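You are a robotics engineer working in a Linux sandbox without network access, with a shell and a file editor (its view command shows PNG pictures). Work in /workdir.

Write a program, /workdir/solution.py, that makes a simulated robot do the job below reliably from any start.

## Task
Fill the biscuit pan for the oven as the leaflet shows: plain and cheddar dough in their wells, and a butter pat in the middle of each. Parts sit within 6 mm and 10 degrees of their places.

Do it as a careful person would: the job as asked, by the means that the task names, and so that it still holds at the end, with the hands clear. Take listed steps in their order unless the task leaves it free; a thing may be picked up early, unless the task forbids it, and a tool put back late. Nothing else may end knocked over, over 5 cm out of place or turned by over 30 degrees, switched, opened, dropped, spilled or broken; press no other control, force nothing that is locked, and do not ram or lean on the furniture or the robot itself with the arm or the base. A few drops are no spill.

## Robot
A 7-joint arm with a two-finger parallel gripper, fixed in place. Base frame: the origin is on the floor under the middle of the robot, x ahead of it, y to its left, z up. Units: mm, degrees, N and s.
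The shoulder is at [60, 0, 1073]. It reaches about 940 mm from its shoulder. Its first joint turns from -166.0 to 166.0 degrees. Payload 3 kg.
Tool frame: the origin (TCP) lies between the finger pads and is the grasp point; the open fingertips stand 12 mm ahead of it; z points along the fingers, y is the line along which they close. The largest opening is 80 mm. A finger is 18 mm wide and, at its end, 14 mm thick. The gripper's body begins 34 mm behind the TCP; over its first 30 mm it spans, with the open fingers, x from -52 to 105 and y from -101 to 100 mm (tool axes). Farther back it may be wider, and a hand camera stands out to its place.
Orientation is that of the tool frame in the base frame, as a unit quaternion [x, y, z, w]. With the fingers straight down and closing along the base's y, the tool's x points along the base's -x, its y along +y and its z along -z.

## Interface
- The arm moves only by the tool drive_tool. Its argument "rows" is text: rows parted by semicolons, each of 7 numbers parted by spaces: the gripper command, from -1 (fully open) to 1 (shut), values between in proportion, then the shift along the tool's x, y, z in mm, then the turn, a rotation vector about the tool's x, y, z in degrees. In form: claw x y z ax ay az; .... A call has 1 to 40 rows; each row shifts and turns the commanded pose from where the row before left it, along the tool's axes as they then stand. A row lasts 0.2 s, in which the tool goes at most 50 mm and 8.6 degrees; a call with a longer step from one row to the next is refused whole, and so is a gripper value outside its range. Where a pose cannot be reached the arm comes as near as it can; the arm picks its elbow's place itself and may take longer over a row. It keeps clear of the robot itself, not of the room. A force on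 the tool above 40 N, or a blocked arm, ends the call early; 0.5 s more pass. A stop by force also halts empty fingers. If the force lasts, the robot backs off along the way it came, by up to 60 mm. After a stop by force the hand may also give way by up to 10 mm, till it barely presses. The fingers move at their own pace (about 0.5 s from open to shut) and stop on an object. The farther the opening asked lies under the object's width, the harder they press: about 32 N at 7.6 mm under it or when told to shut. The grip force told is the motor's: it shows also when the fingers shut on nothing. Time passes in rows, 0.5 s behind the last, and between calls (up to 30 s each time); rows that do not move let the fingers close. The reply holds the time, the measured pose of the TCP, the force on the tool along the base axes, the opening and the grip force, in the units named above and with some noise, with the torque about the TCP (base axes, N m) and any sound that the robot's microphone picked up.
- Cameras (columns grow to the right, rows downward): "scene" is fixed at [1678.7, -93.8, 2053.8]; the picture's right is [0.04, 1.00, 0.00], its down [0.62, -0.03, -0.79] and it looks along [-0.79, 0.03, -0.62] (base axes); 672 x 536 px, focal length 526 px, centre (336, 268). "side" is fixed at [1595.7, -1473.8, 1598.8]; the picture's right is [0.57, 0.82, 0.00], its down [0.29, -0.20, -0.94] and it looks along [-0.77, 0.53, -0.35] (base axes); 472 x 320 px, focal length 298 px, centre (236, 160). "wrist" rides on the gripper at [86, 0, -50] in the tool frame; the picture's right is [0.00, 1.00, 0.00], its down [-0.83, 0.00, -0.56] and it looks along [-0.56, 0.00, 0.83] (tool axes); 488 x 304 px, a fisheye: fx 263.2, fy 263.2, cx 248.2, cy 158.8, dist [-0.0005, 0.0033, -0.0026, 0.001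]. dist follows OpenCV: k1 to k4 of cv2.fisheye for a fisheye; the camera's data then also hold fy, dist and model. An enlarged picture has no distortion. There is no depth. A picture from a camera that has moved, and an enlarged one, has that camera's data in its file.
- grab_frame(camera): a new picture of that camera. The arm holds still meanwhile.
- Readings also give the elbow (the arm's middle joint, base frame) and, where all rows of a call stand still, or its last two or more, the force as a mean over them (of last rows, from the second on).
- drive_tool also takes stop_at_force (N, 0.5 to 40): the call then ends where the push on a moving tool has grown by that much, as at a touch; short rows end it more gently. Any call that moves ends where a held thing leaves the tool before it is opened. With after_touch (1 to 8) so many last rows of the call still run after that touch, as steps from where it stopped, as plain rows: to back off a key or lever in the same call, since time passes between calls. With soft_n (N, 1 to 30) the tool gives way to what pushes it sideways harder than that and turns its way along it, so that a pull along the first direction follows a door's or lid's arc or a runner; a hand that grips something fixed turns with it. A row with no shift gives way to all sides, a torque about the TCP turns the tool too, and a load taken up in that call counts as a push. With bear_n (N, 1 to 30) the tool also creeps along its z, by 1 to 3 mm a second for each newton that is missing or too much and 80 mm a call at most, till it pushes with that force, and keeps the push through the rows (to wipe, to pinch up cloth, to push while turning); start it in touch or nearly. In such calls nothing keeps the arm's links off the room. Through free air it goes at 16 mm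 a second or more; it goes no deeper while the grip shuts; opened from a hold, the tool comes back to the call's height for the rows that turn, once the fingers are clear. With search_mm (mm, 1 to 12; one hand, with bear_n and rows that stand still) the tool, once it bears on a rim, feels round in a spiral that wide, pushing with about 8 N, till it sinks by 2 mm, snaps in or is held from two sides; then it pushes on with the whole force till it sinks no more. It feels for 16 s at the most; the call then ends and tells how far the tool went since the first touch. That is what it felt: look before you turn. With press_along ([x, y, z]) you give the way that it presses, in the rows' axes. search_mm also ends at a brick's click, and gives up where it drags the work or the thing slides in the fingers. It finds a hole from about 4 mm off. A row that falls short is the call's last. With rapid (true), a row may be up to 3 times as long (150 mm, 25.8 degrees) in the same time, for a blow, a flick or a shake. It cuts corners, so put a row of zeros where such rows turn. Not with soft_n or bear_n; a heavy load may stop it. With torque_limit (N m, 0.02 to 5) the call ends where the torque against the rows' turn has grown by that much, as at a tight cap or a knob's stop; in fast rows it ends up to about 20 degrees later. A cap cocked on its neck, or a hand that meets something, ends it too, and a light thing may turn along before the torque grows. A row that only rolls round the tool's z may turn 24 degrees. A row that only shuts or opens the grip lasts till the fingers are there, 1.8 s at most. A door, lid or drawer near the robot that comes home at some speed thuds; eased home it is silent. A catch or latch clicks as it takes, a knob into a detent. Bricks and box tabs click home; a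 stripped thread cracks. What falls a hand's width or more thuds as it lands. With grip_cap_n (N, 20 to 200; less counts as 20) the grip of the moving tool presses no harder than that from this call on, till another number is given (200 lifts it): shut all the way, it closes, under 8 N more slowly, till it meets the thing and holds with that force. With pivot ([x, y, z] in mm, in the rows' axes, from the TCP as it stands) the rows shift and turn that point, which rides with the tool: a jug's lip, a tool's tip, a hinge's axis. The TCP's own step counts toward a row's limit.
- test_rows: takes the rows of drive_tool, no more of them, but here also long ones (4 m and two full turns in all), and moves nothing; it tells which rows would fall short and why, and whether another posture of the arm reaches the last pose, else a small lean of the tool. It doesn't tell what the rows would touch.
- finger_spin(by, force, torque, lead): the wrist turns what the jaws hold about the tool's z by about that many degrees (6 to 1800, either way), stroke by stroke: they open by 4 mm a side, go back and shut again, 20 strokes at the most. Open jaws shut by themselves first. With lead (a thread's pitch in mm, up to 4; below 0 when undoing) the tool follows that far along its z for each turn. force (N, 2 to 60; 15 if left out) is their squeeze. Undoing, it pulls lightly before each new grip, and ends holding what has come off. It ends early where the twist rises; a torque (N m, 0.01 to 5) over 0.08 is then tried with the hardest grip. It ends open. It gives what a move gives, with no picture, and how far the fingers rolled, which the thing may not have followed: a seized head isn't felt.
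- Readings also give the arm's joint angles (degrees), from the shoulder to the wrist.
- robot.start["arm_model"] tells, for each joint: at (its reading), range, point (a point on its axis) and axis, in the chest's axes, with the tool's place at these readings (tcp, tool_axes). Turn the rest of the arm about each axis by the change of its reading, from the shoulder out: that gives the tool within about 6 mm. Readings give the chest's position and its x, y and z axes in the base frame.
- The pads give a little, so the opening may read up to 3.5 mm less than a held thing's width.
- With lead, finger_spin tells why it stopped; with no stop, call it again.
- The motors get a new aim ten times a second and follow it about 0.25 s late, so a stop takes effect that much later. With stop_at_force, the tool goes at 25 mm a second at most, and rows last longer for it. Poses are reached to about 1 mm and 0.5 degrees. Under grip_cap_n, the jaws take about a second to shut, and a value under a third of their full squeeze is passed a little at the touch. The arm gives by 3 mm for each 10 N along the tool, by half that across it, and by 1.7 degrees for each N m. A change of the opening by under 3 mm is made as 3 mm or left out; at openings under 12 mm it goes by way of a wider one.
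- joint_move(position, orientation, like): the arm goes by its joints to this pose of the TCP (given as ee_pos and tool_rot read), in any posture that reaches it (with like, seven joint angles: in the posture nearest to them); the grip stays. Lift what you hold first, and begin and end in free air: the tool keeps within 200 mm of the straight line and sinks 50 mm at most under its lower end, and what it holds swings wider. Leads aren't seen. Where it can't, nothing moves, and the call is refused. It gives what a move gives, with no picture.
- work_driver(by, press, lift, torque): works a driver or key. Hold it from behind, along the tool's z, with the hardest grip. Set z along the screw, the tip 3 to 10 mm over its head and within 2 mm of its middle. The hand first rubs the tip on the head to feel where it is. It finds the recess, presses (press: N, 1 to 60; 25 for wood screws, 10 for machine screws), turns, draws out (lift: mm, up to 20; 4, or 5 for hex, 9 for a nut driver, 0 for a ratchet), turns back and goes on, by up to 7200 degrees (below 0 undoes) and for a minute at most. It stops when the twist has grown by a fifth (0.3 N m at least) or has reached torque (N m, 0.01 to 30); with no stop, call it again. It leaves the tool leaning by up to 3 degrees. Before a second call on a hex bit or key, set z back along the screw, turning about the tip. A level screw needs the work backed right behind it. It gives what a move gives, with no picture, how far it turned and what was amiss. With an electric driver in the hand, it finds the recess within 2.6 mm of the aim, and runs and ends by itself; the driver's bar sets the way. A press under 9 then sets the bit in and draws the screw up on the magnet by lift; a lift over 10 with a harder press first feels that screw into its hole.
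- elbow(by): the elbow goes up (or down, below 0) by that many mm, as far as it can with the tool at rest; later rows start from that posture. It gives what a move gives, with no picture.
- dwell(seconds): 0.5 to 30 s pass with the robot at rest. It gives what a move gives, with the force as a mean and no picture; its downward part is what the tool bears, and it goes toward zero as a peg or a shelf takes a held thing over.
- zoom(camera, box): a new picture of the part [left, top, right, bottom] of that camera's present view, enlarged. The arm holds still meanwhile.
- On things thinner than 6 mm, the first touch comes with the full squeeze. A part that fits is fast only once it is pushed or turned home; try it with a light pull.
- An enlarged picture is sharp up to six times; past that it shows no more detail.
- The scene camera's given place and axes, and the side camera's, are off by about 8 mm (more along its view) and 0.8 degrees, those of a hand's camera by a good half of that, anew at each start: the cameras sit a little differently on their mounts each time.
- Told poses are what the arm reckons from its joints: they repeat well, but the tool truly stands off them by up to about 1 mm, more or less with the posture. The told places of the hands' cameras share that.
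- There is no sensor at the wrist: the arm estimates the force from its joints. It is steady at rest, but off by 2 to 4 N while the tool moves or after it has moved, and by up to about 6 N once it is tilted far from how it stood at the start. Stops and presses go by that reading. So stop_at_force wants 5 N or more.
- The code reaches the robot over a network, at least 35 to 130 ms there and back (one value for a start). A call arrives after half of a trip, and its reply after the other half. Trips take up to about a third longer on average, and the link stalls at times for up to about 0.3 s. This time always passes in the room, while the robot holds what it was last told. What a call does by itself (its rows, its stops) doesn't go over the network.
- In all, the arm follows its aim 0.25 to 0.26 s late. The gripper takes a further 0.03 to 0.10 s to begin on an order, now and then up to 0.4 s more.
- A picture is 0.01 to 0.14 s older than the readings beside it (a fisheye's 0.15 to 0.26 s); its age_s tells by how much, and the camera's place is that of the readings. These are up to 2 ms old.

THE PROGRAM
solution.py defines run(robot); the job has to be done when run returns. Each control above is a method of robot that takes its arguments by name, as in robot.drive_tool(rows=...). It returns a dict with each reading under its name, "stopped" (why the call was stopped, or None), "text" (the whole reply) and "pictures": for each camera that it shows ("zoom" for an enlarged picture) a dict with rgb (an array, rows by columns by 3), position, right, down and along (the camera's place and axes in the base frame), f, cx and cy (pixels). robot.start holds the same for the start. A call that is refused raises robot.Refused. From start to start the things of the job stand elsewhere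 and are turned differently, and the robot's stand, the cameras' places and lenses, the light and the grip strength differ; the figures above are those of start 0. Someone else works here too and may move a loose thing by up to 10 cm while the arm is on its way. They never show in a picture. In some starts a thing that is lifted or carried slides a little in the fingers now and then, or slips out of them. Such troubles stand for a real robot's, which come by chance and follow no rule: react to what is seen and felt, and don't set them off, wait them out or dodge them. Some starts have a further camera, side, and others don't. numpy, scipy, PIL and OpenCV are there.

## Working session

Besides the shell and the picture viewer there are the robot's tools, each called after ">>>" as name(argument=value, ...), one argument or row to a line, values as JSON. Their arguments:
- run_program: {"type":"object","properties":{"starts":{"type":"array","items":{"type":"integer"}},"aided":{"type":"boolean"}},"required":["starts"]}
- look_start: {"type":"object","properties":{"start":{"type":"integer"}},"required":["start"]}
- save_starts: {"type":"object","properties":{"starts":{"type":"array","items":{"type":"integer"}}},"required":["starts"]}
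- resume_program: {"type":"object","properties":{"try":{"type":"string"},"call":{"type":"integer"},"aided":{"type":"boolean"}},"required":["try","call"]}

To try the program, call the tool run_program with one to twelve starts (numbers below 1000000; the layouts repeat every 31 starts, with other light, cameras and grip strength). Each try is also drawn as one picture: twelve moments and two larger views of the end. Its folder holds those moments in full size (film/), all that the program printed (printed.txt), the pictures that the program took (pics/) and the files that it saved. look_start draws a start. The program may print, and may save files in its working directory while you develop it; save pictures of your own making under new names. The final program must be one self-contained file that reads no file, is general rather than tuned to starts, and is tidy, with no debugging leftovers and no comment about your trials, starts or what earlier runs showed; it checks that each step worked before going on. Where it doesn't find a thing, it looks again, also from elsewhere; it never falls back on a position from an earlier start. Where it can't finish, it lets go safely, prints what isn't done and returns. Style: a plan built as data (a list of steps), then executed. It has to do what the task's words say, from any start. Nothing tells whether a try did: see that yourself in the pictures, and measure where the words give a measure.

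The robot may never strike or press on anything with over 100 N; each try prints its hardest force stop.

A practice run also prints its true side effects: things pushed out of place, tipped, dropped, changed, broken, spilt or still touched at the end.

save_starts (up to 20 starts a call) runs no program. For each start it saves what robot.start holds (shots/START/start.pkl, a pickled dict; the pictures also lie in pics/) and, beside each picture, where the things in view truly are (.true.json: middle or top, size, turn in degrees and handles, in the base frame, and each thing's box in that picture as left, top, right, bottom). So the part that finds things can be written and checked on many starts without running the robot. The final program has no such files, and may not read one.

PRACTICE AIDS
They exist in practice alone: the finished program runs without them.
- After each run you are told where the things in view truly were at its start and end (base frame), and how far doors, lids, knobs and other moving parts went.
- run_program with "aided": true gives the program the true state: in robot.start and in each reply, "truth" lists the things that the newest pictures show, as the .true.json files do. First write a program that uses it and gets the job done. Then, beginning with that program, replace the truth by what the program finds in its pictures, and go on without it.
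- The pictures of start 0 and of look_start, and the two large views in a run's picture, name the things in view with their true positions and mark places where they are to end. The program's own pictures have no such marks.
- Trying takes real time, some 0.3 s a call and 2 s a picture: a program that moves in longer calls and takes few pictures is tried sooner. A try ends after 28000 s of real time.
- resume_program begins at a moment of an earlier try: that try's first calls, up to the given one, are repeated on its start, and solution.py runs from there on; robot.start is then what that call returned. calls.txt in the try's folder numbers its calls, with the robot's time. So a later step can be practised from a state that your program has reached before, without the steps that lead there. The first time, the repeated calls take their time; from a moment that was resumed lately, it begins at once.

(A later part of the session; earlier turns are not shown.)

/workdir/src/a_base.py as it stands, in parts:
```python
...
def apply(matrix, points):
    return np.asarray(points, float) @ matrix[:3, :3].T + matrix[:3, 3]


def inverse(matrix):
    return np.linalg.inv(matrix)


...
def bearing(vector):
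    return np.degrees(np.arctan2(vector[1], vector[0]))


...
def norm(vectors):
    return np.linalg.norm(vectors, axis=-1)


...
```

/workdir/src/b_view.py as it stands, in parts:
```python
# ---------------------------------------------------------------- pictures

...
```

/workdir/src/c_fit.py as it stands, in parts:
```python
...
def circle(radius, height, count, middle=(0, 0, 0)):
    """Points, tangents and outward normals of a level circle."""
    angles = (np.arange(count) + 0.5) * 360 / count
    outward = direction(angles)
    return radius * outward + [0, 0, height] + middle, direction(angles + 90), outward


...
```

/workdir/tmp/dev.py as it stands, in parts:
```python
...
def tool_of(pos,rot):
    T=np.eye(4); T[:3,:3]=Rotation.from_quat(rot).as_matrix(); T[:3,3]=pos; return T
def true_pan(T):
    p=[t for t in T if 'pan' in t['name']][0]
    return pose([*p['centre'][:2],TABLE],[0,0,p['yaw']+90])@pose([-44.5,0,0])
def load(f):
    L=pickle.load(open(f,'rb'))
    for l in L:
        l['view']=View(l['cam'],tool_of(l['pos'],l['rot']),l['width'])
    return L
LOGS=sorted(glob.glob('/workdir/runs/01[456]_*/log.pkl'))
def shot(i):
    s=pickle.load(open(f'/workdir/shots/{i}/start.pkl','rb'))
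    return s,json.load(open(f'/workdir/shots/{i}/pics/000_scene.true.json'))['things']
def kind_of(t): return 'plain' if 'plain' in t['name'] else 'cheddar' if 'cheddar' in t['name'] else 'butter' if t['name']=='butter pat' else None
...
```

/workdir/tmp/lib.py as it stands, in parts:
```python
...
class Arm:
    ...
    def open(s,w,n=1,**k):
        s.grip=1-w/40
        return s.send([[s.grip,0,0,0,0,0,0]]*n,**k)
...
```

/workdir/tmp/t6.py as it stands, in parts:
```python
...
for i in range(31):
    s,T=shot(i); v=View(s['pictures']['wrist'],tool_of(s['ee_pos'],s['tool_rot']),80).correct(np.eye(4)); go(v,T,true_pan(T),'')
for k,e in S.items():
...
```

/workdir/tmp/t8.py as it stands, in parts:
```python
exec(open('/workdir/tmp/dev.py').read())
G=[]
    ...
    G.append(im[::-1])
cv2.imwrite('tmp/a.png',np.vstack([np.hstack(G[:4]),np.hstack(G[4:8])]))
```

```bash
cd /workdir; cat > tmp/u1.py <<'E'
exec(open('/workdir/tmp/dev.py').read())
import matplotlib
E
cat > tmp/u1.py <<'E'
exec(open('/workdir/tmp/dev.py').read())
im=np.full((900,900,3),255,np.uint8)
def px(p): return (int(450+p[0]*.9),int(400-p[1]*.9))
for i in range(31):
    s,T=shot(i); P=true_pan(T); I=inverse(P)
    sh=apply(I,[60,0,740])
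    D=[t for t in T if kind_of(t) in('plain','cheddar')]; B=[t for t in T if kind_of(t)=='butter']
    rad=[norm(np.array(t['centre'][:2])-[60,0]) for t in D]; rb=[norm(np.array(t['centre'][:2])-[60,0]) for t in B]
    tl=tool_of(s['ee_pos'],s['tool_rot'])
    print(i,'pan',P[:2,3].round(),round(bearing(P[:,0])),'shoulder in pan',sh[:2].round(),'tcp',apply(I,tl[:3,3]).round(),'yaw',round(bearing(-tl[:,0])-bearing(P[:,0])),'D',len(D),round(max(rad)),'B',len(B),round(min(rb)),round(max(rb)),'tilts',[t['tilt'] for t in D+B if t['tilt']>2], 'side' in s['pictures'])
    for t in D+B:
        cv2.circle(im,px(apply(I,t['centre'])),4,{'plain':(120,120,120),'cheddar':(0,120,255),'butter':(0,200,0)}[kind_of(t)],-1)
    cv2.circle(im,px(sh),5,(255,0,0),-1)
cv2.circle(im,px((0,0)),95,(0,0,0),1)
for k in range(-400,401,100):
    cv2.putText(im,str(k),(px((k,0))[0]-10,890),0,.4,(0,0,0)); cv2.putText(im,str(k),(5,px((0,k))[1]),0,.4,(0,0,0))
cv2.imwrite('tmp/a.png',im)
E
python3 tmp/u1.py
```

```text
0 pan [470. 360.] 90 shoulder in pan [-361.  410.] tcp [ 91. 294. 276.] yaw -90 D 7 814 B 7 452 651 tilts [17] True
1 pan [470. 310.] 90 shoulder in pan [-310.  410.] tcp [-285.   68.  305.] yaw -90 D 7 782 B 7 408 606 tilts [] True
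2 pan [520. 360.] 90 shoulder in pan [-361.  460.] tcp [ 82. 178. 316.] yaw -90 D 7 879 B 7 511 656 tilts [13, 14, 20] True
3 pan [370. 310.] 90 shoulder in pan [-310.  310.] tcp [146. 382. 280.] yaw -90 D 7 795 B 7 359 570 tilts [17, 12] True
4 pan [373. 314.] 89 shoulder in pan [-319.  308.] tcp [ 53. -42. 340.] yaw -89 D 7 755 B 7 346 572 tilts [17] True
5 pan [370. 310.] 90 shoulder in pan [-310.  310.] tcp [ 52. 159. 260.] yaw -90 D 7 718 B 7 327 570 tilts [12, 17] True
6 pan [ 587. -148.] 45 shoulder in pan [-267.  477.] tcp [-374.   67.  263.] yaw -45 D 7 851 B 7 419 593 tilts [17] True
7 pan [470. 310.] 90 shoulder in pan [-310.  410.] tcp [133. 313. 344.] yaw -90 D 7 782 B 7 390 599 tilts [] True
8 pan [420. 310.] 90 shoulder in pan [-310.  360.] tcp [-45.  14. 319.] yaw -90 D 7 764 B 7 349 583 tilts [13] True
9 pan [470. 310.] 90 shoulder in pan [-311.  410.] tcp [ 82. 362. 286.] yaw -90 D 7 793 B 7 398 606 tilts [] True
10 pan [520. 360.] 90 shoulder in pan [-361.  460.] tcp [125. 453. 261.] yaw -90 D 7 889 B 7 475 673 tilts [18, 15, 24] True
11 pan [520. 310.] 90 shoulder in pan [-311.  460.] tcp [-165.  160.  341.] yaw -90 D 7 881 B 7 467 647 tilts [13, 22] True
12 pan [370. 360.] 90 shoulder in pan [-360.  310.] tcp [108.  78. 338.] yaw -90 D 7 808 B 7 399 629 tilts [11, 18] True
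13 pan [517. -77.] 45 shoulder in pan [-268.  378.] tcp [-171.   11.  264.] yaw -45 D 7 798 B 7 408 626 tilts [17] True
14 pan [370. 410.] 90 shoulder in pan [-410.  310.] tcp [-30.  94. 273.] yaw -90 D 7 810 B 7 511 730 tilts [17] True
15 pan [525. 328.] 90 shoulder in pan [-328.  465.] tcp [ 88. 150. 314.] yaw -90 D 7 826 B 7 476 619 tilts [18] True
16 pan [420. 410.] 90 shoulder in pan [-410.  360.] tcp [130. 307. 316.] yaw -90 D 7 831 B 7 450 680 tilts [18, 15] True
17 pan [370. 360.] 90 shoulder in pan [-360.  310.] tcp [-180. -100.  257.] yaw -90 D 7 781 B 6 386 603 tilts [] True
18 pan [520. 260.] 90 shoulder in pan [-260.  460.] tcp [ 33. 133. 314.] yaw -90 D 7 818 B 7 391 587 tilts [11, 15] True
19 pan [420. 360.] 90 shoulder in pan [-360.  360.] tcp [140. 293. 247.] yaw -90 D 7 770 B 7 419 633 tilts [] True
20 pan [470. 260.] 90 shoulder in pan [-261.  410.] tcp [223. 347. 268.] yaw -90 D 7 814 B 7 341 573 tilts [17] True
21 pan [370. 410.] 90 shoulder in pan [-410.  310.] tcp [-22. 143. 256.] yaw -90 D 7 839 B 7 448 650 tilts [14, 12, 17] True
22 pan [527. -78.] 47 shoulder in pan [-262.  394.] tcp [-35. -13. 254.] yaw -47 D 7 806 B 7 375 554 tilts [18, 14] True
23 pan [470. 360.] 90 shoulder in pan [-360.  410.] tcp [-23.  39. 335.] yaw -90 D 7 859 B 7 442 640 tilts [15, 18] True
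24 pan [470. 260.] 90 shoulder in pan [-260.  410.] tcp [-45.   5. 267.] yaw -90 D 7 792 B 7 396 561 tilts [13, 12, 25] True
25 pan [377. 426.] 88 shoulder in pan [-436.  302.] tcp [-63. 294. 316.] yaw -88 D 7 804 B 7 452 657 tilts [13, 15] True
26 pan [420. 360.] 90 shoulder in pan [-360.  360.] tcp [-242.  -94.  253.] yaw -90 D 7 828 B 5 418 633 tilts [15, 17, 12] True
27 pan [520. 360.] 90 shoulder in pan [-361.  460.] tcp [ 62. 153. 269.] yaw -90 D 7 873 B 7 484 673 tilts [15] True
28 pan [470. 310.] 90 shoulder in pan [-311.  410.] tcp [-172.  116.  320.] yaw -90 D 7 782 B 7 389 622 tilts [] True
29 pan [530. 296.] 91 shoulder in pan [-287.  475.] tcp [ -2.  90. 273.] yaw -91 D 7 863 B 7 379 578 tilts [13, 16] True
30 pan [370. 260.] 90 shoulder in pan [-260.  310.] tcp [149. 317. 266.] yaw -90 D 7 722 B 7 320 589 tilts [17, 17, 14] True
```

View /workdir/tmp/a.png

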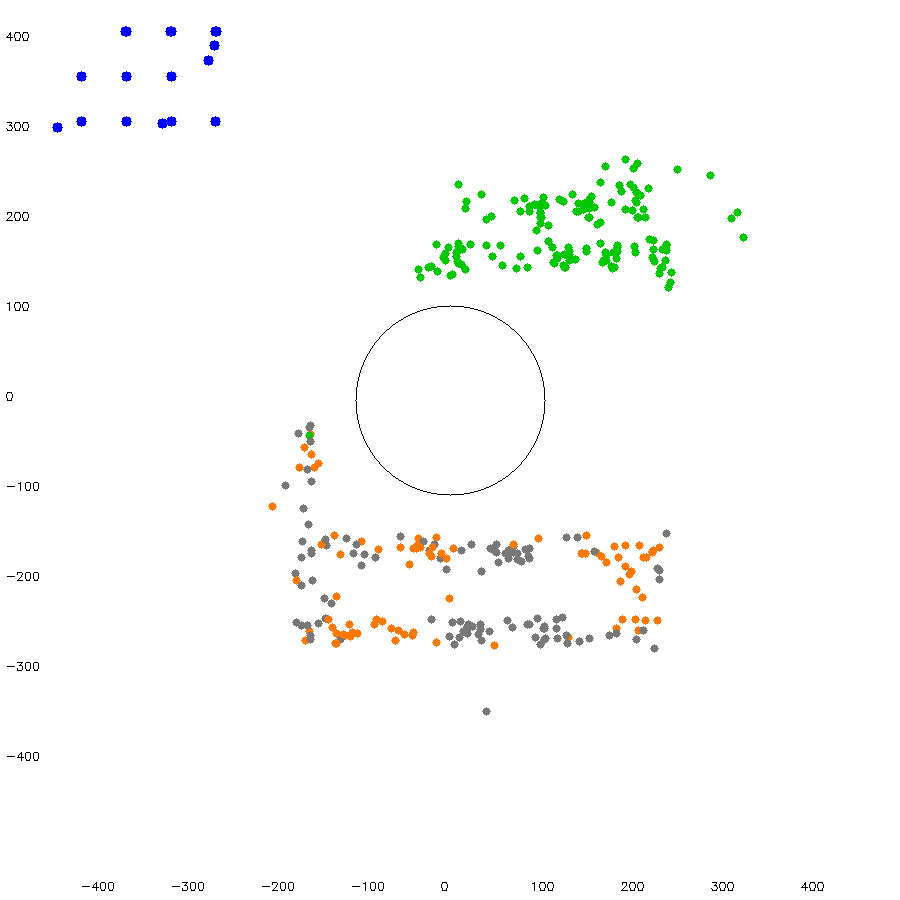

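```bash
cd /workdir; ls runs; for r in 011_start9 012_start9; do echo == $r; sed -n '/^def ladder/,$p' runs/$r/solution.py; head -c 2500 runs/$r/printed.txt; done; python3 - <<'E'
import pickle
s=pickle.load(open('/workdir/shots/0/start.pkl','rb'))
print({k:v for k,v in s.items() if k not in('pictures','text')})
E
```

```text
003_start0
004_start0
004_start1
004_start14
004_start6
005_start0
006_start1
006_start19
006_start28
006_start7
006_start9
007_start0
007_start1
007_start9
008_start0
009_start1
009_start9
010_start1
010_start9
011_start0
011_start28
011_start9
012_start19
012_start28
012_start9
014_start31
015_start33
016_start37
016_start40
016_start41
016_start42
016_start44
016_start45
017_start41
017_start42
018_start41
019_start41
020_start103
020_start41
020_start72
020_start73
== 011_start9
def ladder(a,w0,log=True):
    w=w0; tr=[]
    for i in range(8):
        o=a.r['width']
        rows=[]
        if i: rows.append([1-(o+3)/40,0,0,0,0,0,0]); w=o-1
        a.grip=1-w/40
        a.send(rows+[[a.grip,0,0,0,0,0,0]]*2)
        tr.append((a.r['width'],a.r['grasp_force']))
        if a.r['grasp_force']>=1.8: break
    if log: print('   ladder',tr)
def near(r,name,c):
    T=[t for t in r['truth'] if name in t['name']]
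    t=min(T,key=lambda t:np.linalg.norm(np.array(t['centre'])-c))
    return t['centre'],t['tilt'],t['yaw']
def run(robot):
    a=Arm(robot)
    T=robot.start['truth']
    pan=[t for t in T if 'pan' in t['name']][0]
    B=[t for t in T if 'butter pat' in t['name'] and t['tilt']==0 and abs(t['yaw'])<6 and t['centre'][1]<pan['centre'][1]+150]
    for cap,t in zip((20,200),B):
        c=np.array(t['centre']); a.grip=1-34/40
        a.go(c+[0,0,100],down(0),still=1,grip_cap_n=cap); a.go(c+[0,0,9],down(0),step=25,still=1)
        for w in (24,23,23,23,23,22,22,22,21,21,20):
            a.open(28,1); o=a.r['width']; t0=a.r['t']; a.open(w,1); tr=[(a.r['width'],a.r['grasp_force'])]; dt=a.r['t']-t0
            for i in range(2):
                r=robot.dwell(seconds=.5); tr.append((r['width'],r['grasp_force']))
            print(cap,o,w,round(dt,1),tr,a.r['stopped'] or '')
        a.open(34,1); a.go(c+[0,0,100],down(0))
20 28.1 24 0.9 [(24.2, 0.6), (24.2, 0.2), (24.2, 0.1)] 
20 28.1 23 1.2 [(22.6, 7.8), (22.6, 7.5), (22.6, 7.6)] 
20 27.7 23 0.9 [(23.4, 2.9), (23.4, 3.1), (23.4, 3.4)] 
20 28.5 23 0.8 [(24.6, 0.1), (24.6, 0.1), (24.6, 0.1)] 
20 28.5 23 0.9 [(23.4, 3.1), (23.4, 3.9), (23.4, 3.4)] 
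20 28.5 22 1.5 [(23.0, 6.4), (23.0, 6.9), (23.0, 7.2)] 
20 28.1 22 1.0 [(22.6, 8.1), (22.6, 7.9), (22.6, 7.9)] 
20 27.7 22 0.8 [(22.6, 8.4), (22.6, 8.4), (22.6, 7.8)] 
20 27.7 21 0.9 [(22.6, 11.1), (22.6, 10.9), (22.6, 11.9)] 
20 28.5 21 1.0 [(22.6, 7.6), (22.6, 7.6), (22.6, 7.8)] 
20 27.7 20 1.0 [(22.2, 12.7), (22.2, 12.3), (22.2, 12.4)] 
200 28.5 24 0.8 [(24.2, 0.0), (24.2, 0.1), (24.2, 0.1)] 
200 28.5 23 0.9 [(22.6, 8.9), (22.6, 8.7), (22.6, 8.5)] 
200 27.7 23 0.8 [(23.4, 2.4), (23.4, 3.4), (23.4, 3.3)] 
200 28.5 23 1.1 [(22.6, 8.3), (22.6, 8.1), (22.6, 8.1)] 
200 27.7 23 0.9 [(23.4, 2.8), (23.4, 3.6), (23.4, 3.6)] 
200 28.5 22 0.8 [(22.6, 16.4), (21.8, 0.8), (21.8, 0.9)] 
200 28.1 22 0.9 [(22.2, 1.1), (22.2, 0.7), (22.2, 0.6)] 
200 28.1 22 0.8 [(22.2, 0.1), (22.2, 0.7), (22.2, 0.0)] 
200 28.1 21 1.2 [(20.7, 13.0), (20.7, 12.6), (20.7, 13.3)] stopped in row 1: the held thing left the tool; the commanded pose is now the measured one
200 27.7 21 0.8 [(21.4, 4.1), (21.4, 3.2), (21.4, 3.8)] 
200 28.5 20 1.6 [(21.1, 5.8), (21.1, 5.6), (21.1, 5.8)] 
== 012_start9
def ladder(a,w0,log=True):
    w=w0; tr=[]
    for i in range(8):
        o=a.r['width']
        rows=[]
        if i: rows.append([1-(o+3)/40,0,0,0,0,0,0]); w=o-1
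        a.grip=1-w/40
        a.send(rows+[[a.grip,0,0,0,0,0,0]]*2)
        tr.append((a.r['width'],a.r['grasp_force']))
        if a.r['grasp_force']>=1.8: break
    if log: print('   ladder',tr)
def near(r,name,c):
    T=[t for t in r['truth'] if name in t['name']]
    t=min(T,key=lambda t:np.linalg.norm(np.array(t['centre'])-c))
    return t['centre'],t['tilt'],t['yaw']
def run(robot):
    a=Arm(robot)
    T=robot.start['truth']
    pan=[t for t in T if 'pan' in t['name']][0]
    B=[t for t in T if 'butter pat' in t['name'] and t['tilt']==0 and abs(t['yaw'])<6 and t['centre'][1]<pan['centre'][1]+150]
    D=[t for t in T if 'dough' in t['name']]
    def iso(t): return min(np.hypot(*(np.array(t['centre'])-u['centre'])[:2]) for u in D if u is not t)
    d=max([t for t in D if t['tilt']==0 and np.hypot(t['centre'][0]-60,t['centre'][1])<760],key=iso)
    for W,t,dz in ((24,B[0],9),(54,d,12)):
        c=np.array(t['centre']); a.grip=1-(W+10)/40
        a.go(c+[0,0,100],down(0),still=1,grip_cap_n=20); a.go(c+[0,0,dz],down(0),step=25,still=1)
        a.open(W+1,1)
        out=[]
        for i in range(30):
            o=a.r['width']; a.open(o+5,1); o1=a.r['width']; a.open(o1-2.6,1); o2=a.r['width']; a.open(o2-2.6,1)
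            f=a.r['grasp_force']; r=robot.dwell(seconds=.5)
            out.append(f"{o1},{o2},{a.r['width']}:{f}/{r['grasp_force']}")
        print(' '.join(out))
        a.open(W+10,1); a.go(c+[0,0,100],down(0))
30.0,26.9,24.2:0.0/0.1 28.9,26.1,23.4:2.1/2.1 28.5,25.4,23.4:4.0/3.1 28.5,25.4,23.4:3.7/4.4 28.5,25.4,23.0:4.2/4.1 28.1,25.4,23.0:4.7/4.1 28.1,25.4,23.0:4.4/4.6 28.1,25.4,23.0:4.2/4.5 28.1,25.4,23.0:5.0/4.5 28.1,25.4,23.0:4.5/4.4 28.1,25.4,23.0:4.0/4.3 28.1,25.4,23.0:4.7/4.5 28.1,25.4,23.0:4.0/4.5 28.1,25.4,23.0:4.8/4.1 28.1,25.4,23.0:4.1/4.8 28.1,25.4,23.0:5.2/4.3 28.1,25.4,23.0:5.1/4.8 28.1,25.4,23.0:4.8/4.2 28.1,25.4,23.0:5.0/4.4 28.1,25.4,23.0:4.1/3.9 28.1,25.4,23.0:4.0/4.7 28.1,25.4,23.0:4.4/4.3 28.1,25.4,23.0:4.3/4.2 28.1,25.4,23.0:4.6/4.6 28.1,25.4,23.0:3.5/4.6 28.1,25.4,23.0:4.6/4.3 28.1,25.4,23.0:4.2/4.1 28.1,25.4,23.0:4.5/4.6 28.1,25.4,23.0:4.1/4.1 28.1,25.4,23.0:4.2/4.3
61.2,58.1,55.4:0.1/0.2 60.5,57.3,54.2:0.1/0.1 59.3,56.2,53.8:1.9/1.4 58.9,55.8,53.8:4.5/4.1 58.9,55.8,53.4:4.4/4.0 58.5,55.8,53.4:4.5/4.3 58.5,55.8,53.4:4.4/4.9 58.5,55.8,53.4:4.3/4.7 58.5,55.8,53.4:4.6/4.6 58.5,55.8,53.4:4.2/4.2 58.5,55.8,53.4:4.3/4.6 58.5,55.8,53.4:4.1/4.4 58.5,55.8,53.4:4.4/4.1 58.5,55.8,53.4:4.7/4.5 58.5,55.8,53.4:4.7/4.3 58.5,55.8,53.4:4.1/4.7 58.5,55.8,53.4:4.7/4.7 58.5,55.8,53.4:4.5/4.7 58.5,55.8,53.4:5.0/4.5 58.5,55.8,53.4:4.7/4.7 58.5,55.8,53.4:4.7/4.5 58.5,55.8,53.4:4.3/4.3 58.5,55.8,53.4:4.1/4.4 58.5,55.8,53.4:4.3/4.5 58.5,55.8,53.4:4.4/4.8 58.5,55.8,53.4:4.6/4.5 58.5,55.8,53.4:4.2/4.3 58.5,55.8,53.4:4.2/4.3 58.5,55.8,53.4:4.3/4.1 58.5,55.8,53.4:4.4/4.3
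{'stopped': None, 't': 0.0, 'ee_pos': [175.5, 451.9, 1016.1], 'tool_rot': [0.001, 1.0, 0.0, 0.0], 'force': [0.0, 0.0, 0.0], 'torque': [0.0, 0.0, 0.0], 'width': 80.1, 'grasp_force': 0.0, 'joint angles': [75.1, -9.9, 0.6, 138.6, 0.1, 51.3, 75.7], 'elbow': [66.0, 26.0, 1398.0], 'chest position': [0.1, 0.1, 1073.1], 'chest axes': [[1.0, 0.0, 0.0], [0.0, 1.0, 0.0], [0.0, 0.0, 1.0]], 'arm_model': {'at': [75.06, -9.93, 0.6, 138.58, 0.13, 51.32, 75.66], 'range': [[-164.0, 164.0], [-99.0, 99.0], [-164.0, 164.0], [6.0, 174.0], [-164.0, 164.0], [-33.0, 179.0], [-209.0, 119.0]], 'point': [[60.0, 0.0, 0.0], [60.0, 0.0, 0.0], [46.0, -52.7, 311.3], [66.1, 26.1, 325.5], [153.5, 366.5, 150.1], [153.5, 366.5, 150.1], [175.4, 451.7, 43.1]], 'axis': [[0.0, 0.0, 1.0], [-0.9662, 0.2578, 0.0], [-0.0445, -0.1666, 0.985], [-0.9688, 0.2478, -0.0018], [0.1946, 0.7563, -0.6246], [-0.9685, 0.2492, -0.0001], [0.0002, 0.0004, -1.0]], 'slides': [False, False, False, False, False, False, False], 'tcp': [175.4, 451.8, -56.9], 'tool_axes': [[-1.0, 0.0016, -0.0002], [0.0016, 1.0, 0.0004], [0.0002, 0.0004, -1.0]]}}
```

```bash
cd /workdir; cat > tmp/u2.py <<'E'
exec(open('/workdir/tmp/dev.py').read())
L=load(LOGS[2])
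for l in L[:11]:
    v=l['view']; S=inverse(v.tool)@v.told
    print(l['tag'],S[:3,3],S[:3,2],S[:3,0],v.rgb.shape,{k:l['cam'][k] for k in l['cam'] if k not in('rgb','position','right','down','along')})
E
python3 tmp/u2.py; sed -n '/^def run/,$p' runs/016_start41/solution.py; grep -n "def zoom_at" -A16 runs/016_start41/solution.py; head -30 runs/016_start41/calls.txt
```

```text
scene [ -351.54  -693.05 -1181.12] [0.38 0.42 0.82] [-0.73  0.68 -0.  ] (536, 672, 3) {'f': 435.4, 'cx': 336.0, 'cy': 268.0, 'age_s': 0.078}
wrist0 [ 87.11   0.08 -50.58] [-0.56 -0.    0.83] [0. 1. 0.] (304, 488, 3) {'f': 263.2, 'cx': 248.2, 'cy': 158.8, 'fy': 263.2, 'dist': array([-0.,  0., -0.,  0.]), 'model': 'fisheye', 'age_s': 0.219}
leaflet [ -351.54  -693.05 -1181.12] [0.38 0.42 0.82] [-0.73  0.68 -0.  ] (536, 672, 3) {'f': 1372.7, 'cx': -387.4, 'cy': -69.4, 'age_s': 0.092}
v0 [ 86.74   0.32 -50.46] [-0.56  0.    0.83] [ 0.  1. -0.] (304, 488, 3) {'f': 263.2, 'cx': 248.2, 'cy': 158.8, 'fy': 263.2, 'dist': array([-0.,  0., -0.,  0.]), 'model': 'fisheye', 'age_s': 0.222}
v1 [ 86.49  -0.21 -50.73] [-0.56 -0.    0.83] [0. 1. 0.] (304, 488, 3) {'f': 263.2, 'cx': 248.2, 'cy': 158.8, 'fy': 263.2, 'dist': array([-0.,  0., -0.,  0.]), 'model': 'fisheye', 'age_s': 0.216}
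v2 [ 86.28  -0.18 -50.62] [-0.56 -0.    0.83] [0. 1. 0.] (304, 488, 3) {'f': 263.2, 'cx': 248.2, 'cy': 158.8, 'fy': 263.2, 'dist': array([-0.,  0., -0.,  0.]), 'model': 'fisheye', 'age_s': 0.192}
v3 [ 86.53   0.04 -50.73] [-0.56 -0.    0.83] [0. 1. 0.] (304, 488, 3) {'f': 263.2, 'cx': 248.2, 'cy': 158.8, 'fy': 263.2, 'dist': array([-0.,  0., -0.,  0.]), 'model': 'fisheye', 'age_s': 0.204}
v4 [ 85.95   0.55 -50.43] [-0.56 -0.    0.83] [-0.  1.  0.] (304, 488, 3) {'f': 263.2, 'cx': 248.2, 'cy': 158.8, 'fy': 263.2, 'dist': array([-0.,  0., -0.,  0.]), 'model': 'fisheye', 'age_s': 0.195}
v5 [ 86.12   0.2  -50.38] [-0.56  0.    0.83] [ 0.  1. -0.] (304, 488, 3) {'f': 263.2, 'cx': 248.2, 'cy': 158.8, 'fy': 263.2, 'dist': array([-0.,  0., -0.,  0.]), 'model': 'fisheye', 'age_s': 0.209}
v6 [ 86.9    0.03 -50.52] [-0.56  0.    0.83] [0. 1. 0.] (304, 488, 3) {'f': 263.2, 'cx': 248.2, 'cy': 158.8, 'fy': 263.2, 'dist': array([-0.,  0., -0.,  0.]), 'model': 'fisheye', 'age_s': 0.206}
close [ 86.71   0.37 -50.47] [-0.56  0.    0.83] [ 0.  1. -0.] (488, 488, 3) {'f': 885.8, 'cx': 248.1, 'cy': 235.7, 'age_s': 0.192}
def run(robot):
    a=Arm(robot)
    T=robot.start['truth']
    pan=[t for t in T if 'pan' in t['name']][0]
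    y=pan['yaw']; Z=Rot.from_euler('z',y,degrees=True).as_matrix()
    o=np.array(pan['centre'],float)-Z@[0,44.5,0]; o[2]=740
    log=[]
    def keep(tag,r,cam):
        log.append(dict(tag=tag,cam=r['pictures'][cam],pos=a.r['ee_pos'],rot=a.r['tool_rot'],truth=r.get('truth'),width=a.r['width'],keys=list(r)))
    keep('scene',robot.start,'scene'); keep('wrist0',robot.start,'wrist')
    c=robot.start['pictures']['scene']; u=proj(c,o+Z@[120,387,133])
    l=int(np.clip(u[0]-85,0,672-170)); t=int(np.clip(u[1]-85,0,536-170))
    keep('leaflet',robot.zoom(camera='scene',box=[l,t,l+170,t+170]),'zoom')
    for i,(x,yy,h,d) in enumerate([(0,40,90,330),(110,20,0,330),(0,0,0,200),(200,60,90,330),(0,0,180,200),(-110,80,180,330),(-190,170,90,330)]):
        R=down(h+y); al=R@[-.5615,0,.8275]
        p=o+Z@[x,yy,15]-al*d-R@[86,0,-50]
        p0,R0=a.pose()
        if p0[2]<900: a.go([p0[0],p0[1],930])
        R0=a.pose()[1]
        cur=math.degrees(math.atan2(-R0[1,0],-R0[0,0]))
        if cur<-120: cur+=360
        a.go((a.pose()[0]+p)/2*[1,1,0]+[0,0,960],down((cur+h+y)/2))
        a.go(p,R,still=2)
        if a.r['stopped'] or np.linalg.norm(a.pose()[0]-p)>3: print('off',i,a.r['stopped'],a.pose()[0]-p)
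        keep(f'v{i}',robot.grab_frame(camera='wrist'),'wrist')
    def close(t,R,h,half):
        c=np.array(t['centre'],float); p=c-R[:,2]*h
        rel=Z.T@(p-o)
        if rel[1]>280: p=p-Z@[0,rel[1]-280,0]
        a.go(p,R,still=2)
        pp,RR=a.pose()
        cam=dict(log[1]['cam']); cam.update(position=pp+RR@[86,0,-50],right=RR[:,1],down=RR@[-.8275,0,-.5615],along=RR@[-.5615,0,.8275])
        u=proj(cam,c); n=int(2*half*263/np.linalg.norm(cam['position']-c))
        l=int(np.clip(u[0]-n/2,0,488-n)); tt=int(np.clip(u[1]-n/2,0,304-n))
        keep('close',robot.zoom(camera='wrist',box=[l,tt,l+n,tt+n]),'zoom'); log[-1]['target']=t
    T=log[-1]['truth']
    for t in [t for t in T if t['name']=='butter pat']: close(t,down(90+y),75,40)
    a.go(a.pose()[0]*[1,1,0]+[0,0,900]); a.go(o+[0,0,180],down(140+y))
    for t in [t for t in T if 'dough' in t['name']]:
        c=t['centre']; az=math.degrees(math.atan2(c[1],c[0]-60)); r=math.hypot(c[0]-60,c[1])
        ln=float(np.clip((r-770)/4,0,25)); ax=np.array([math.sin(math.radians(az)),-math.cos(math.radians(az)),0])
        close(t,Rot.from_rotvec(ax*ln,degrees=True).as_matrix()@down(az+150),100,60)
    pickle.dump(log,open('log.pkl','wb'))
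1 0.1 s zoom
2 1.9 s drive_tool
3 4.1 s drive_tool
4 4.2 s grab_frame
5 6.0 s drive_tool
6 8.2 s drive_tool
7 8.3 s grab_frame
8 9.1 s drive_tool
9 10.7 s drive_tool
10 10.8 s grab_frame
11 11.9 s drive_tool
12 13.7 s drive_tool
13 15.9 s drive_tool
14 16.0 s grab_frame
15 17.8 s drive_tool
16 20.0 s drive_tool
17 20.1 s grab_frame
18 21.1 s drive_tool
19 22.1 s drive_tool
20 23.5 s drive_tool
21 23.7 s grab_frame
22 25.5 s drive_tool
23 27.7 s drive_tool
24 27.8 s grab_frame
25 29.6 s drive_tool
26 29.7 s zoom
27 31.1 s drive_tool
28 31.2 s zoom
29 32.6 s drive_tool
30 32.7 s zoom
```

```bash
cd /workdir; grep -l test_rows runs/*/solution.py; for f in $(grep -l test_rows runs/*/solution.py | head -3); do echo == $f; grep -n -B2 -A6 test_rows $f | head -30; head -c 900 $(dirname $f)/printed.txt; done; grep -h -o "stopped in row[^']*" runs/*/printed.txt | sort | uniq -c | sort -rn | head
```

```text
runs/003_start0/solution.py
runs/008_start0/solution.py
== runs/003_start0/solution.py
16-    r=robot.zoom(camera="wrist", box=[100,0,400,300])
17-    print({k:(v if k!='rgb' else v.shape) for k,v in r['pictures']['zoom'].items()})
18:    r=robot.test_rows(rows="-1 0 0 1000 0 0 0")
19-    print(r)
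3.35 times; it has an f, cx and cy of its own
{'position': array([1678.7,  -93.8, 2053.8]), 'right': array([0.041 , 0.9992, 0.    ]), 'down': array([ 0.6163, -0.0253, -0.7871]), 'along': array([-0.7864,  0.0323, -0.6168]), 'f': 1762.0, 'cx': -453.6, 'cy': 10.1, 'age_s': 0.034, 'rgb': (536, 672, 3)}
{'position': array([1678.7,  -93.8, 2053.8]), 'right': array([0.041 , 0.9992, 0.    ]), 'down': array([ 0.6163, -0.0253, -0.7871]), 'along': array([-0.7864,  0.0323, -0.6168]), 'f': 1879.5, 'cx': -178.6, 'cy': -42.9, 'age_s': 0.027, 'rgb': (536, 672, 3)}
{'position': array([  89.6,  452.3, 1066.8]), 'right': array([0.0013, 1.    , 0.0015]), 'down': array([ 0.8274, -0.0019,  0.5617]), 'along': array([ 5.617e-01,  5.000e-04, -8.274e-01]), 'f': 654.0, 'cx': 123.0, 'cy': 268.7, 'age_s': 0.212, 'rgb': (488, 488, 3)}
t: 1.9
ee_pos: [375.6, 451.1, 1015.7]
tool_rot: [0.001, 1.0, 0.0, 0.0]
force: [-0.1== runs/008_start0/solution.py
62-        p=np.array([60,0,770])+d*920
63-        rows=a.rows(p0,R0,p1,R,step=5000,turn=500)+a.rows(p1,R,p,R,step=5000,turn=500)
64:        r=robot.test_rows(rows=";".join(" ".join(f"{v:.3f}" for v in r) for r in rows)); print(lean,r['text'])
65-    pan=[t for t in T if 'pan' in t['name']][0]
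66-    c=np.array(pan['centre'])-[0,44.5,0]
67-    a.grip=-1
68-    for yaw in (180,90,0):
69-        R=down(yaw)
70-        a.go(c+[0,0,230]+R[:,0]*20,R,still=3)
fromx t: 4.9
ee_pos: [520.1, 150.8, 1130.1]
tool_rot: [0.097, 0.941, -0.034, 0.324]
force: [-0.4, -1.4, 0.5]
mean force: [-0.39, -1.2, 0.71]
torque: [0.12, 0.06, 0.01]
width: 54.1
grasp_force: 0.1
joint angles: [38.8, -27.1, -16.5, 145.7, -49.5, 37.2, 68.1]
elbow: [17.0, -64.2, 1390.1]
joints allow a turn about the tool's z of: [130.0, -290.0]
chest position: [0.1, 0.1, 1073.1]
chest axes: [[1.0, 0.0, 0.0], [0.0, 1.0, 0.0], [0.0, 0.0, 1.0]]
fromy t: 8.5
ee_pos: [520.0, 149.6, 1130.2]
tool_rot: [0.733, 0.597, 0.205, 0.252]
force: [0.5, -3.1, 0.3]
mean force: [0.47, -3.01, 0.34]
torque: [0.12, 0.14, 0.1]
width: 54.1
grasp_force: 0.0
joint angles: [-21.3, -35.3, 42.0, 149.3, 6.7, 25.3, 118.4]
elbow: [-43.9, 100.0, 1366.2]
joints allow a turn about the tool's z of: [40.0, -360.0]
chest position: [0.1, 0.1, 1073.1]
chest axes: [[1.0, 0.0, 0.0], [0.0, 1.0, 0.0], [0.0, 0.0, 1.0]]
0 would fall s      2 stopped in row 3: the held thing left the tool; the commanded pose is now the measured one
      2 stopped in row 1: the force on the tool passed its limit at 51 N (the readings are from after the stop); the commanded pose is now the measured one
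      2 stopped in row 1: the force on the tool passed its limit at 200 N (the readings are from after the stop); the commanded pose is now the measured one
      1 stopped in row 4: the held thing left the tool; the commanded pose is now the measured one 36.2
      1 stopped in row 2: the held thing left the tool; the commanded pose is now the measured one
      1 stopped in row 1: the held thing left the tool; the commanded pose is now the measured one
      1 stopped in row 1: the force on the tool passed its limit at 69 N (the readings are from after the stop); the commanded pose is now the measured one
```

```bash
cd /workdir; grep -i "would" runs/008_start0/printed.txt runs/003_start0/printed.txt | cut -c1-420; sed -n '1,60p' runs/003_start0/printed.txt | tail -32 | cut -c1-300
```

```text
runs/008_start0/printed.txt:0 would fall short: row 2 (row 2: the arm is stretched; short by 118.0 mm and 0.0 degrees; no clear posture reaches the last pose from here)
runs/008_start0/printed.txt:10 would fall short: row 2 (row 2: the arm is stretched; short by 88.0 mm and 0.0 degrees; no clear posture reaches the last pose from here)
runs/008_start0/printed.txt:20 would fall short: row 2 (row 2: the arm is stretched; short by 61.0 mm and 0.0 degrees; no clear posture reaches the last pose from here)
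runs/008_start0/printed.txt:25 would fall short: row 2 (row 2: the arm is stretched; short by 51.0 mm and 0.0 degrees; no clear posture reaches the last pose from here)
runs/008_start0/printed.txt:30 would fall short: row 2 (row 2: the arm is stretched; short by 41.0 mm and 0.0 degrees; no clear posture reaches the last pose from here)
runs/008_start0/printed.txt:35 would fall short: row 2 (row 2: the arm is stretched; short by 35.0 mm and 0.0 degrees; no clear posture reaches the last pose from here)
runs/008_start0/printed.txt:40 would fall short: row 2 (row 2: the arm is stretched; short by 29.0 mm and 0.0 degrees; no clear posture reaches the last pose from here)
runs/008_start0/printed.txt:45 would fall short: row 2 (row 2: the arm is stretched; short by 28.0 mm and 0.0 degrees; no clear posture reaches the last pose from here)
runs/008_start0/printed.txt:50 would fall short: row 2 (row 2: the arm is stretched; short by 27.0 mm and 0.0 degrees; no clear posture reaches the last pose from here)
runs/003_start0/printed.txt:{'stopped': None, 'text': 'would fall short: row 1 (row 1: joint 2 at its end (1 is at the shoulder); short by 505.0 mm and 0.0 degrees; no clear posture reaches the last pose from here)', 'would fall short': 'row 1 (row 1: joint 2 at its end (1 is at the shoulder); short by 505.0 mm and 0.0 degrees; no clear posture reaches the last pose from here)', 'pictures': {}}
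3.35 times; it has an f, cx and cy of its own
{'position': array([1678.7,  -93.8, 2053.8]), 'right': array([0.041 , 0.9992, 0.    ]), 'down': array([ 0.6163, -0.0253, -0.7871]), 'along': array([-0.7864,  0.0323, -0.6168]), 'f': 1762.0, 'cx': -453.6, 'cy': 10.1, 'age_s': 0.034, 'rgb': (536, 672, 3)}
{'position': array([1678.7,  -93.8, 2053.8]), 'right': array([0.041 , 0.9992, 0.    ]), 'down': array([ 0.6163, -0.0253, -0.7871]), 'along': array([-0.7864,  0.0323, -0.6168]), 'f': 1879.5, 'cx': -178.6, 'cy': -42.9, 'age_s': 0.027, 'rgb': (536, 672, 3)}
{'position': array([  89.6,  452.3, 1066.8]), 'right': array([0.0013, 1.    , 0.0015]), 'down': array([ 0.8274, -0.0019,  0.5617]), 'along': array([ 5.617e-01,  5.000e-04, -8.274e-01]), 'f': 654.0, 'cx': 123.0, 'cy': 268.7, 'age_s': 0.212, 'rgb': (488, 488, 3)}
t: 1.9
ee_pos: [375.6, 451.1, 1015.7]
tool_rot: [0.001, 1.0, 0.0, 0.0]
force: [-0.1, -1.7, 1.2]
torque: [0.23, -0.01, -0.02]
width: 80.1
grasp_force: 0.1
joint angles: [63.1, 4.0, -8.2, 122.2, 0.7, 53.9, 54.6]
elbow: [116.8, 87.0, 1382.9]
joints allow a turn about the tool's z of: [60.0, -260.0]
chest position: [0.1, 0.1, 1073.1]
chest axes: [[1.0, -0.0001, 0.0], [0.0001, 1.0, 0.0], [0.0, 0.0, 1.0]] []
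{'stopped': None, 't': 1.9, 'ee_pos': [375.6, 451.1, 1015.7], 'tool_rot': [0.001, 1.0, 0.0, 0.0], 'force': [-0.1, -1.7, 1.2], 'torque': [0.23, -0.01, -0.02], 'width': 80.1, 'grasp_force': 0.1, 'joint angles': [63.1, 4.0, -8.2, 122.2, 0.7, 53.9, 54.6], 'elbow': [116.8, 87.0, 1382.9], "joints allow a 
taken ['wrist']
{'position': array([ 289.4,  419.6, 1055. ]), 'right': array([-0.0026,  0.7652,  0.6438]), 'down': array([ 0.8259, -0.3614,  0.4328]), 'along': array([ 0.5638,  0.5328, -0.6311]), 'f': 325.3, 'cx': 239.9, 'cy': 262.2, 'age_s': 0.185, 'rgb': (488, 488, 3)}
{'stopped': None, 'text': 'would fall short: row 1 (row 1: joint 2 at its end (1 is at the shoulder); short by 505.0 mm and 0.0 degrees; no clear posture reaches the last pose from here)', 'would fall short': 'row 1 (row 1: joint 2 at its end (1 is at the shoulder); short by 505.0 mm and 0.0 degrees
```

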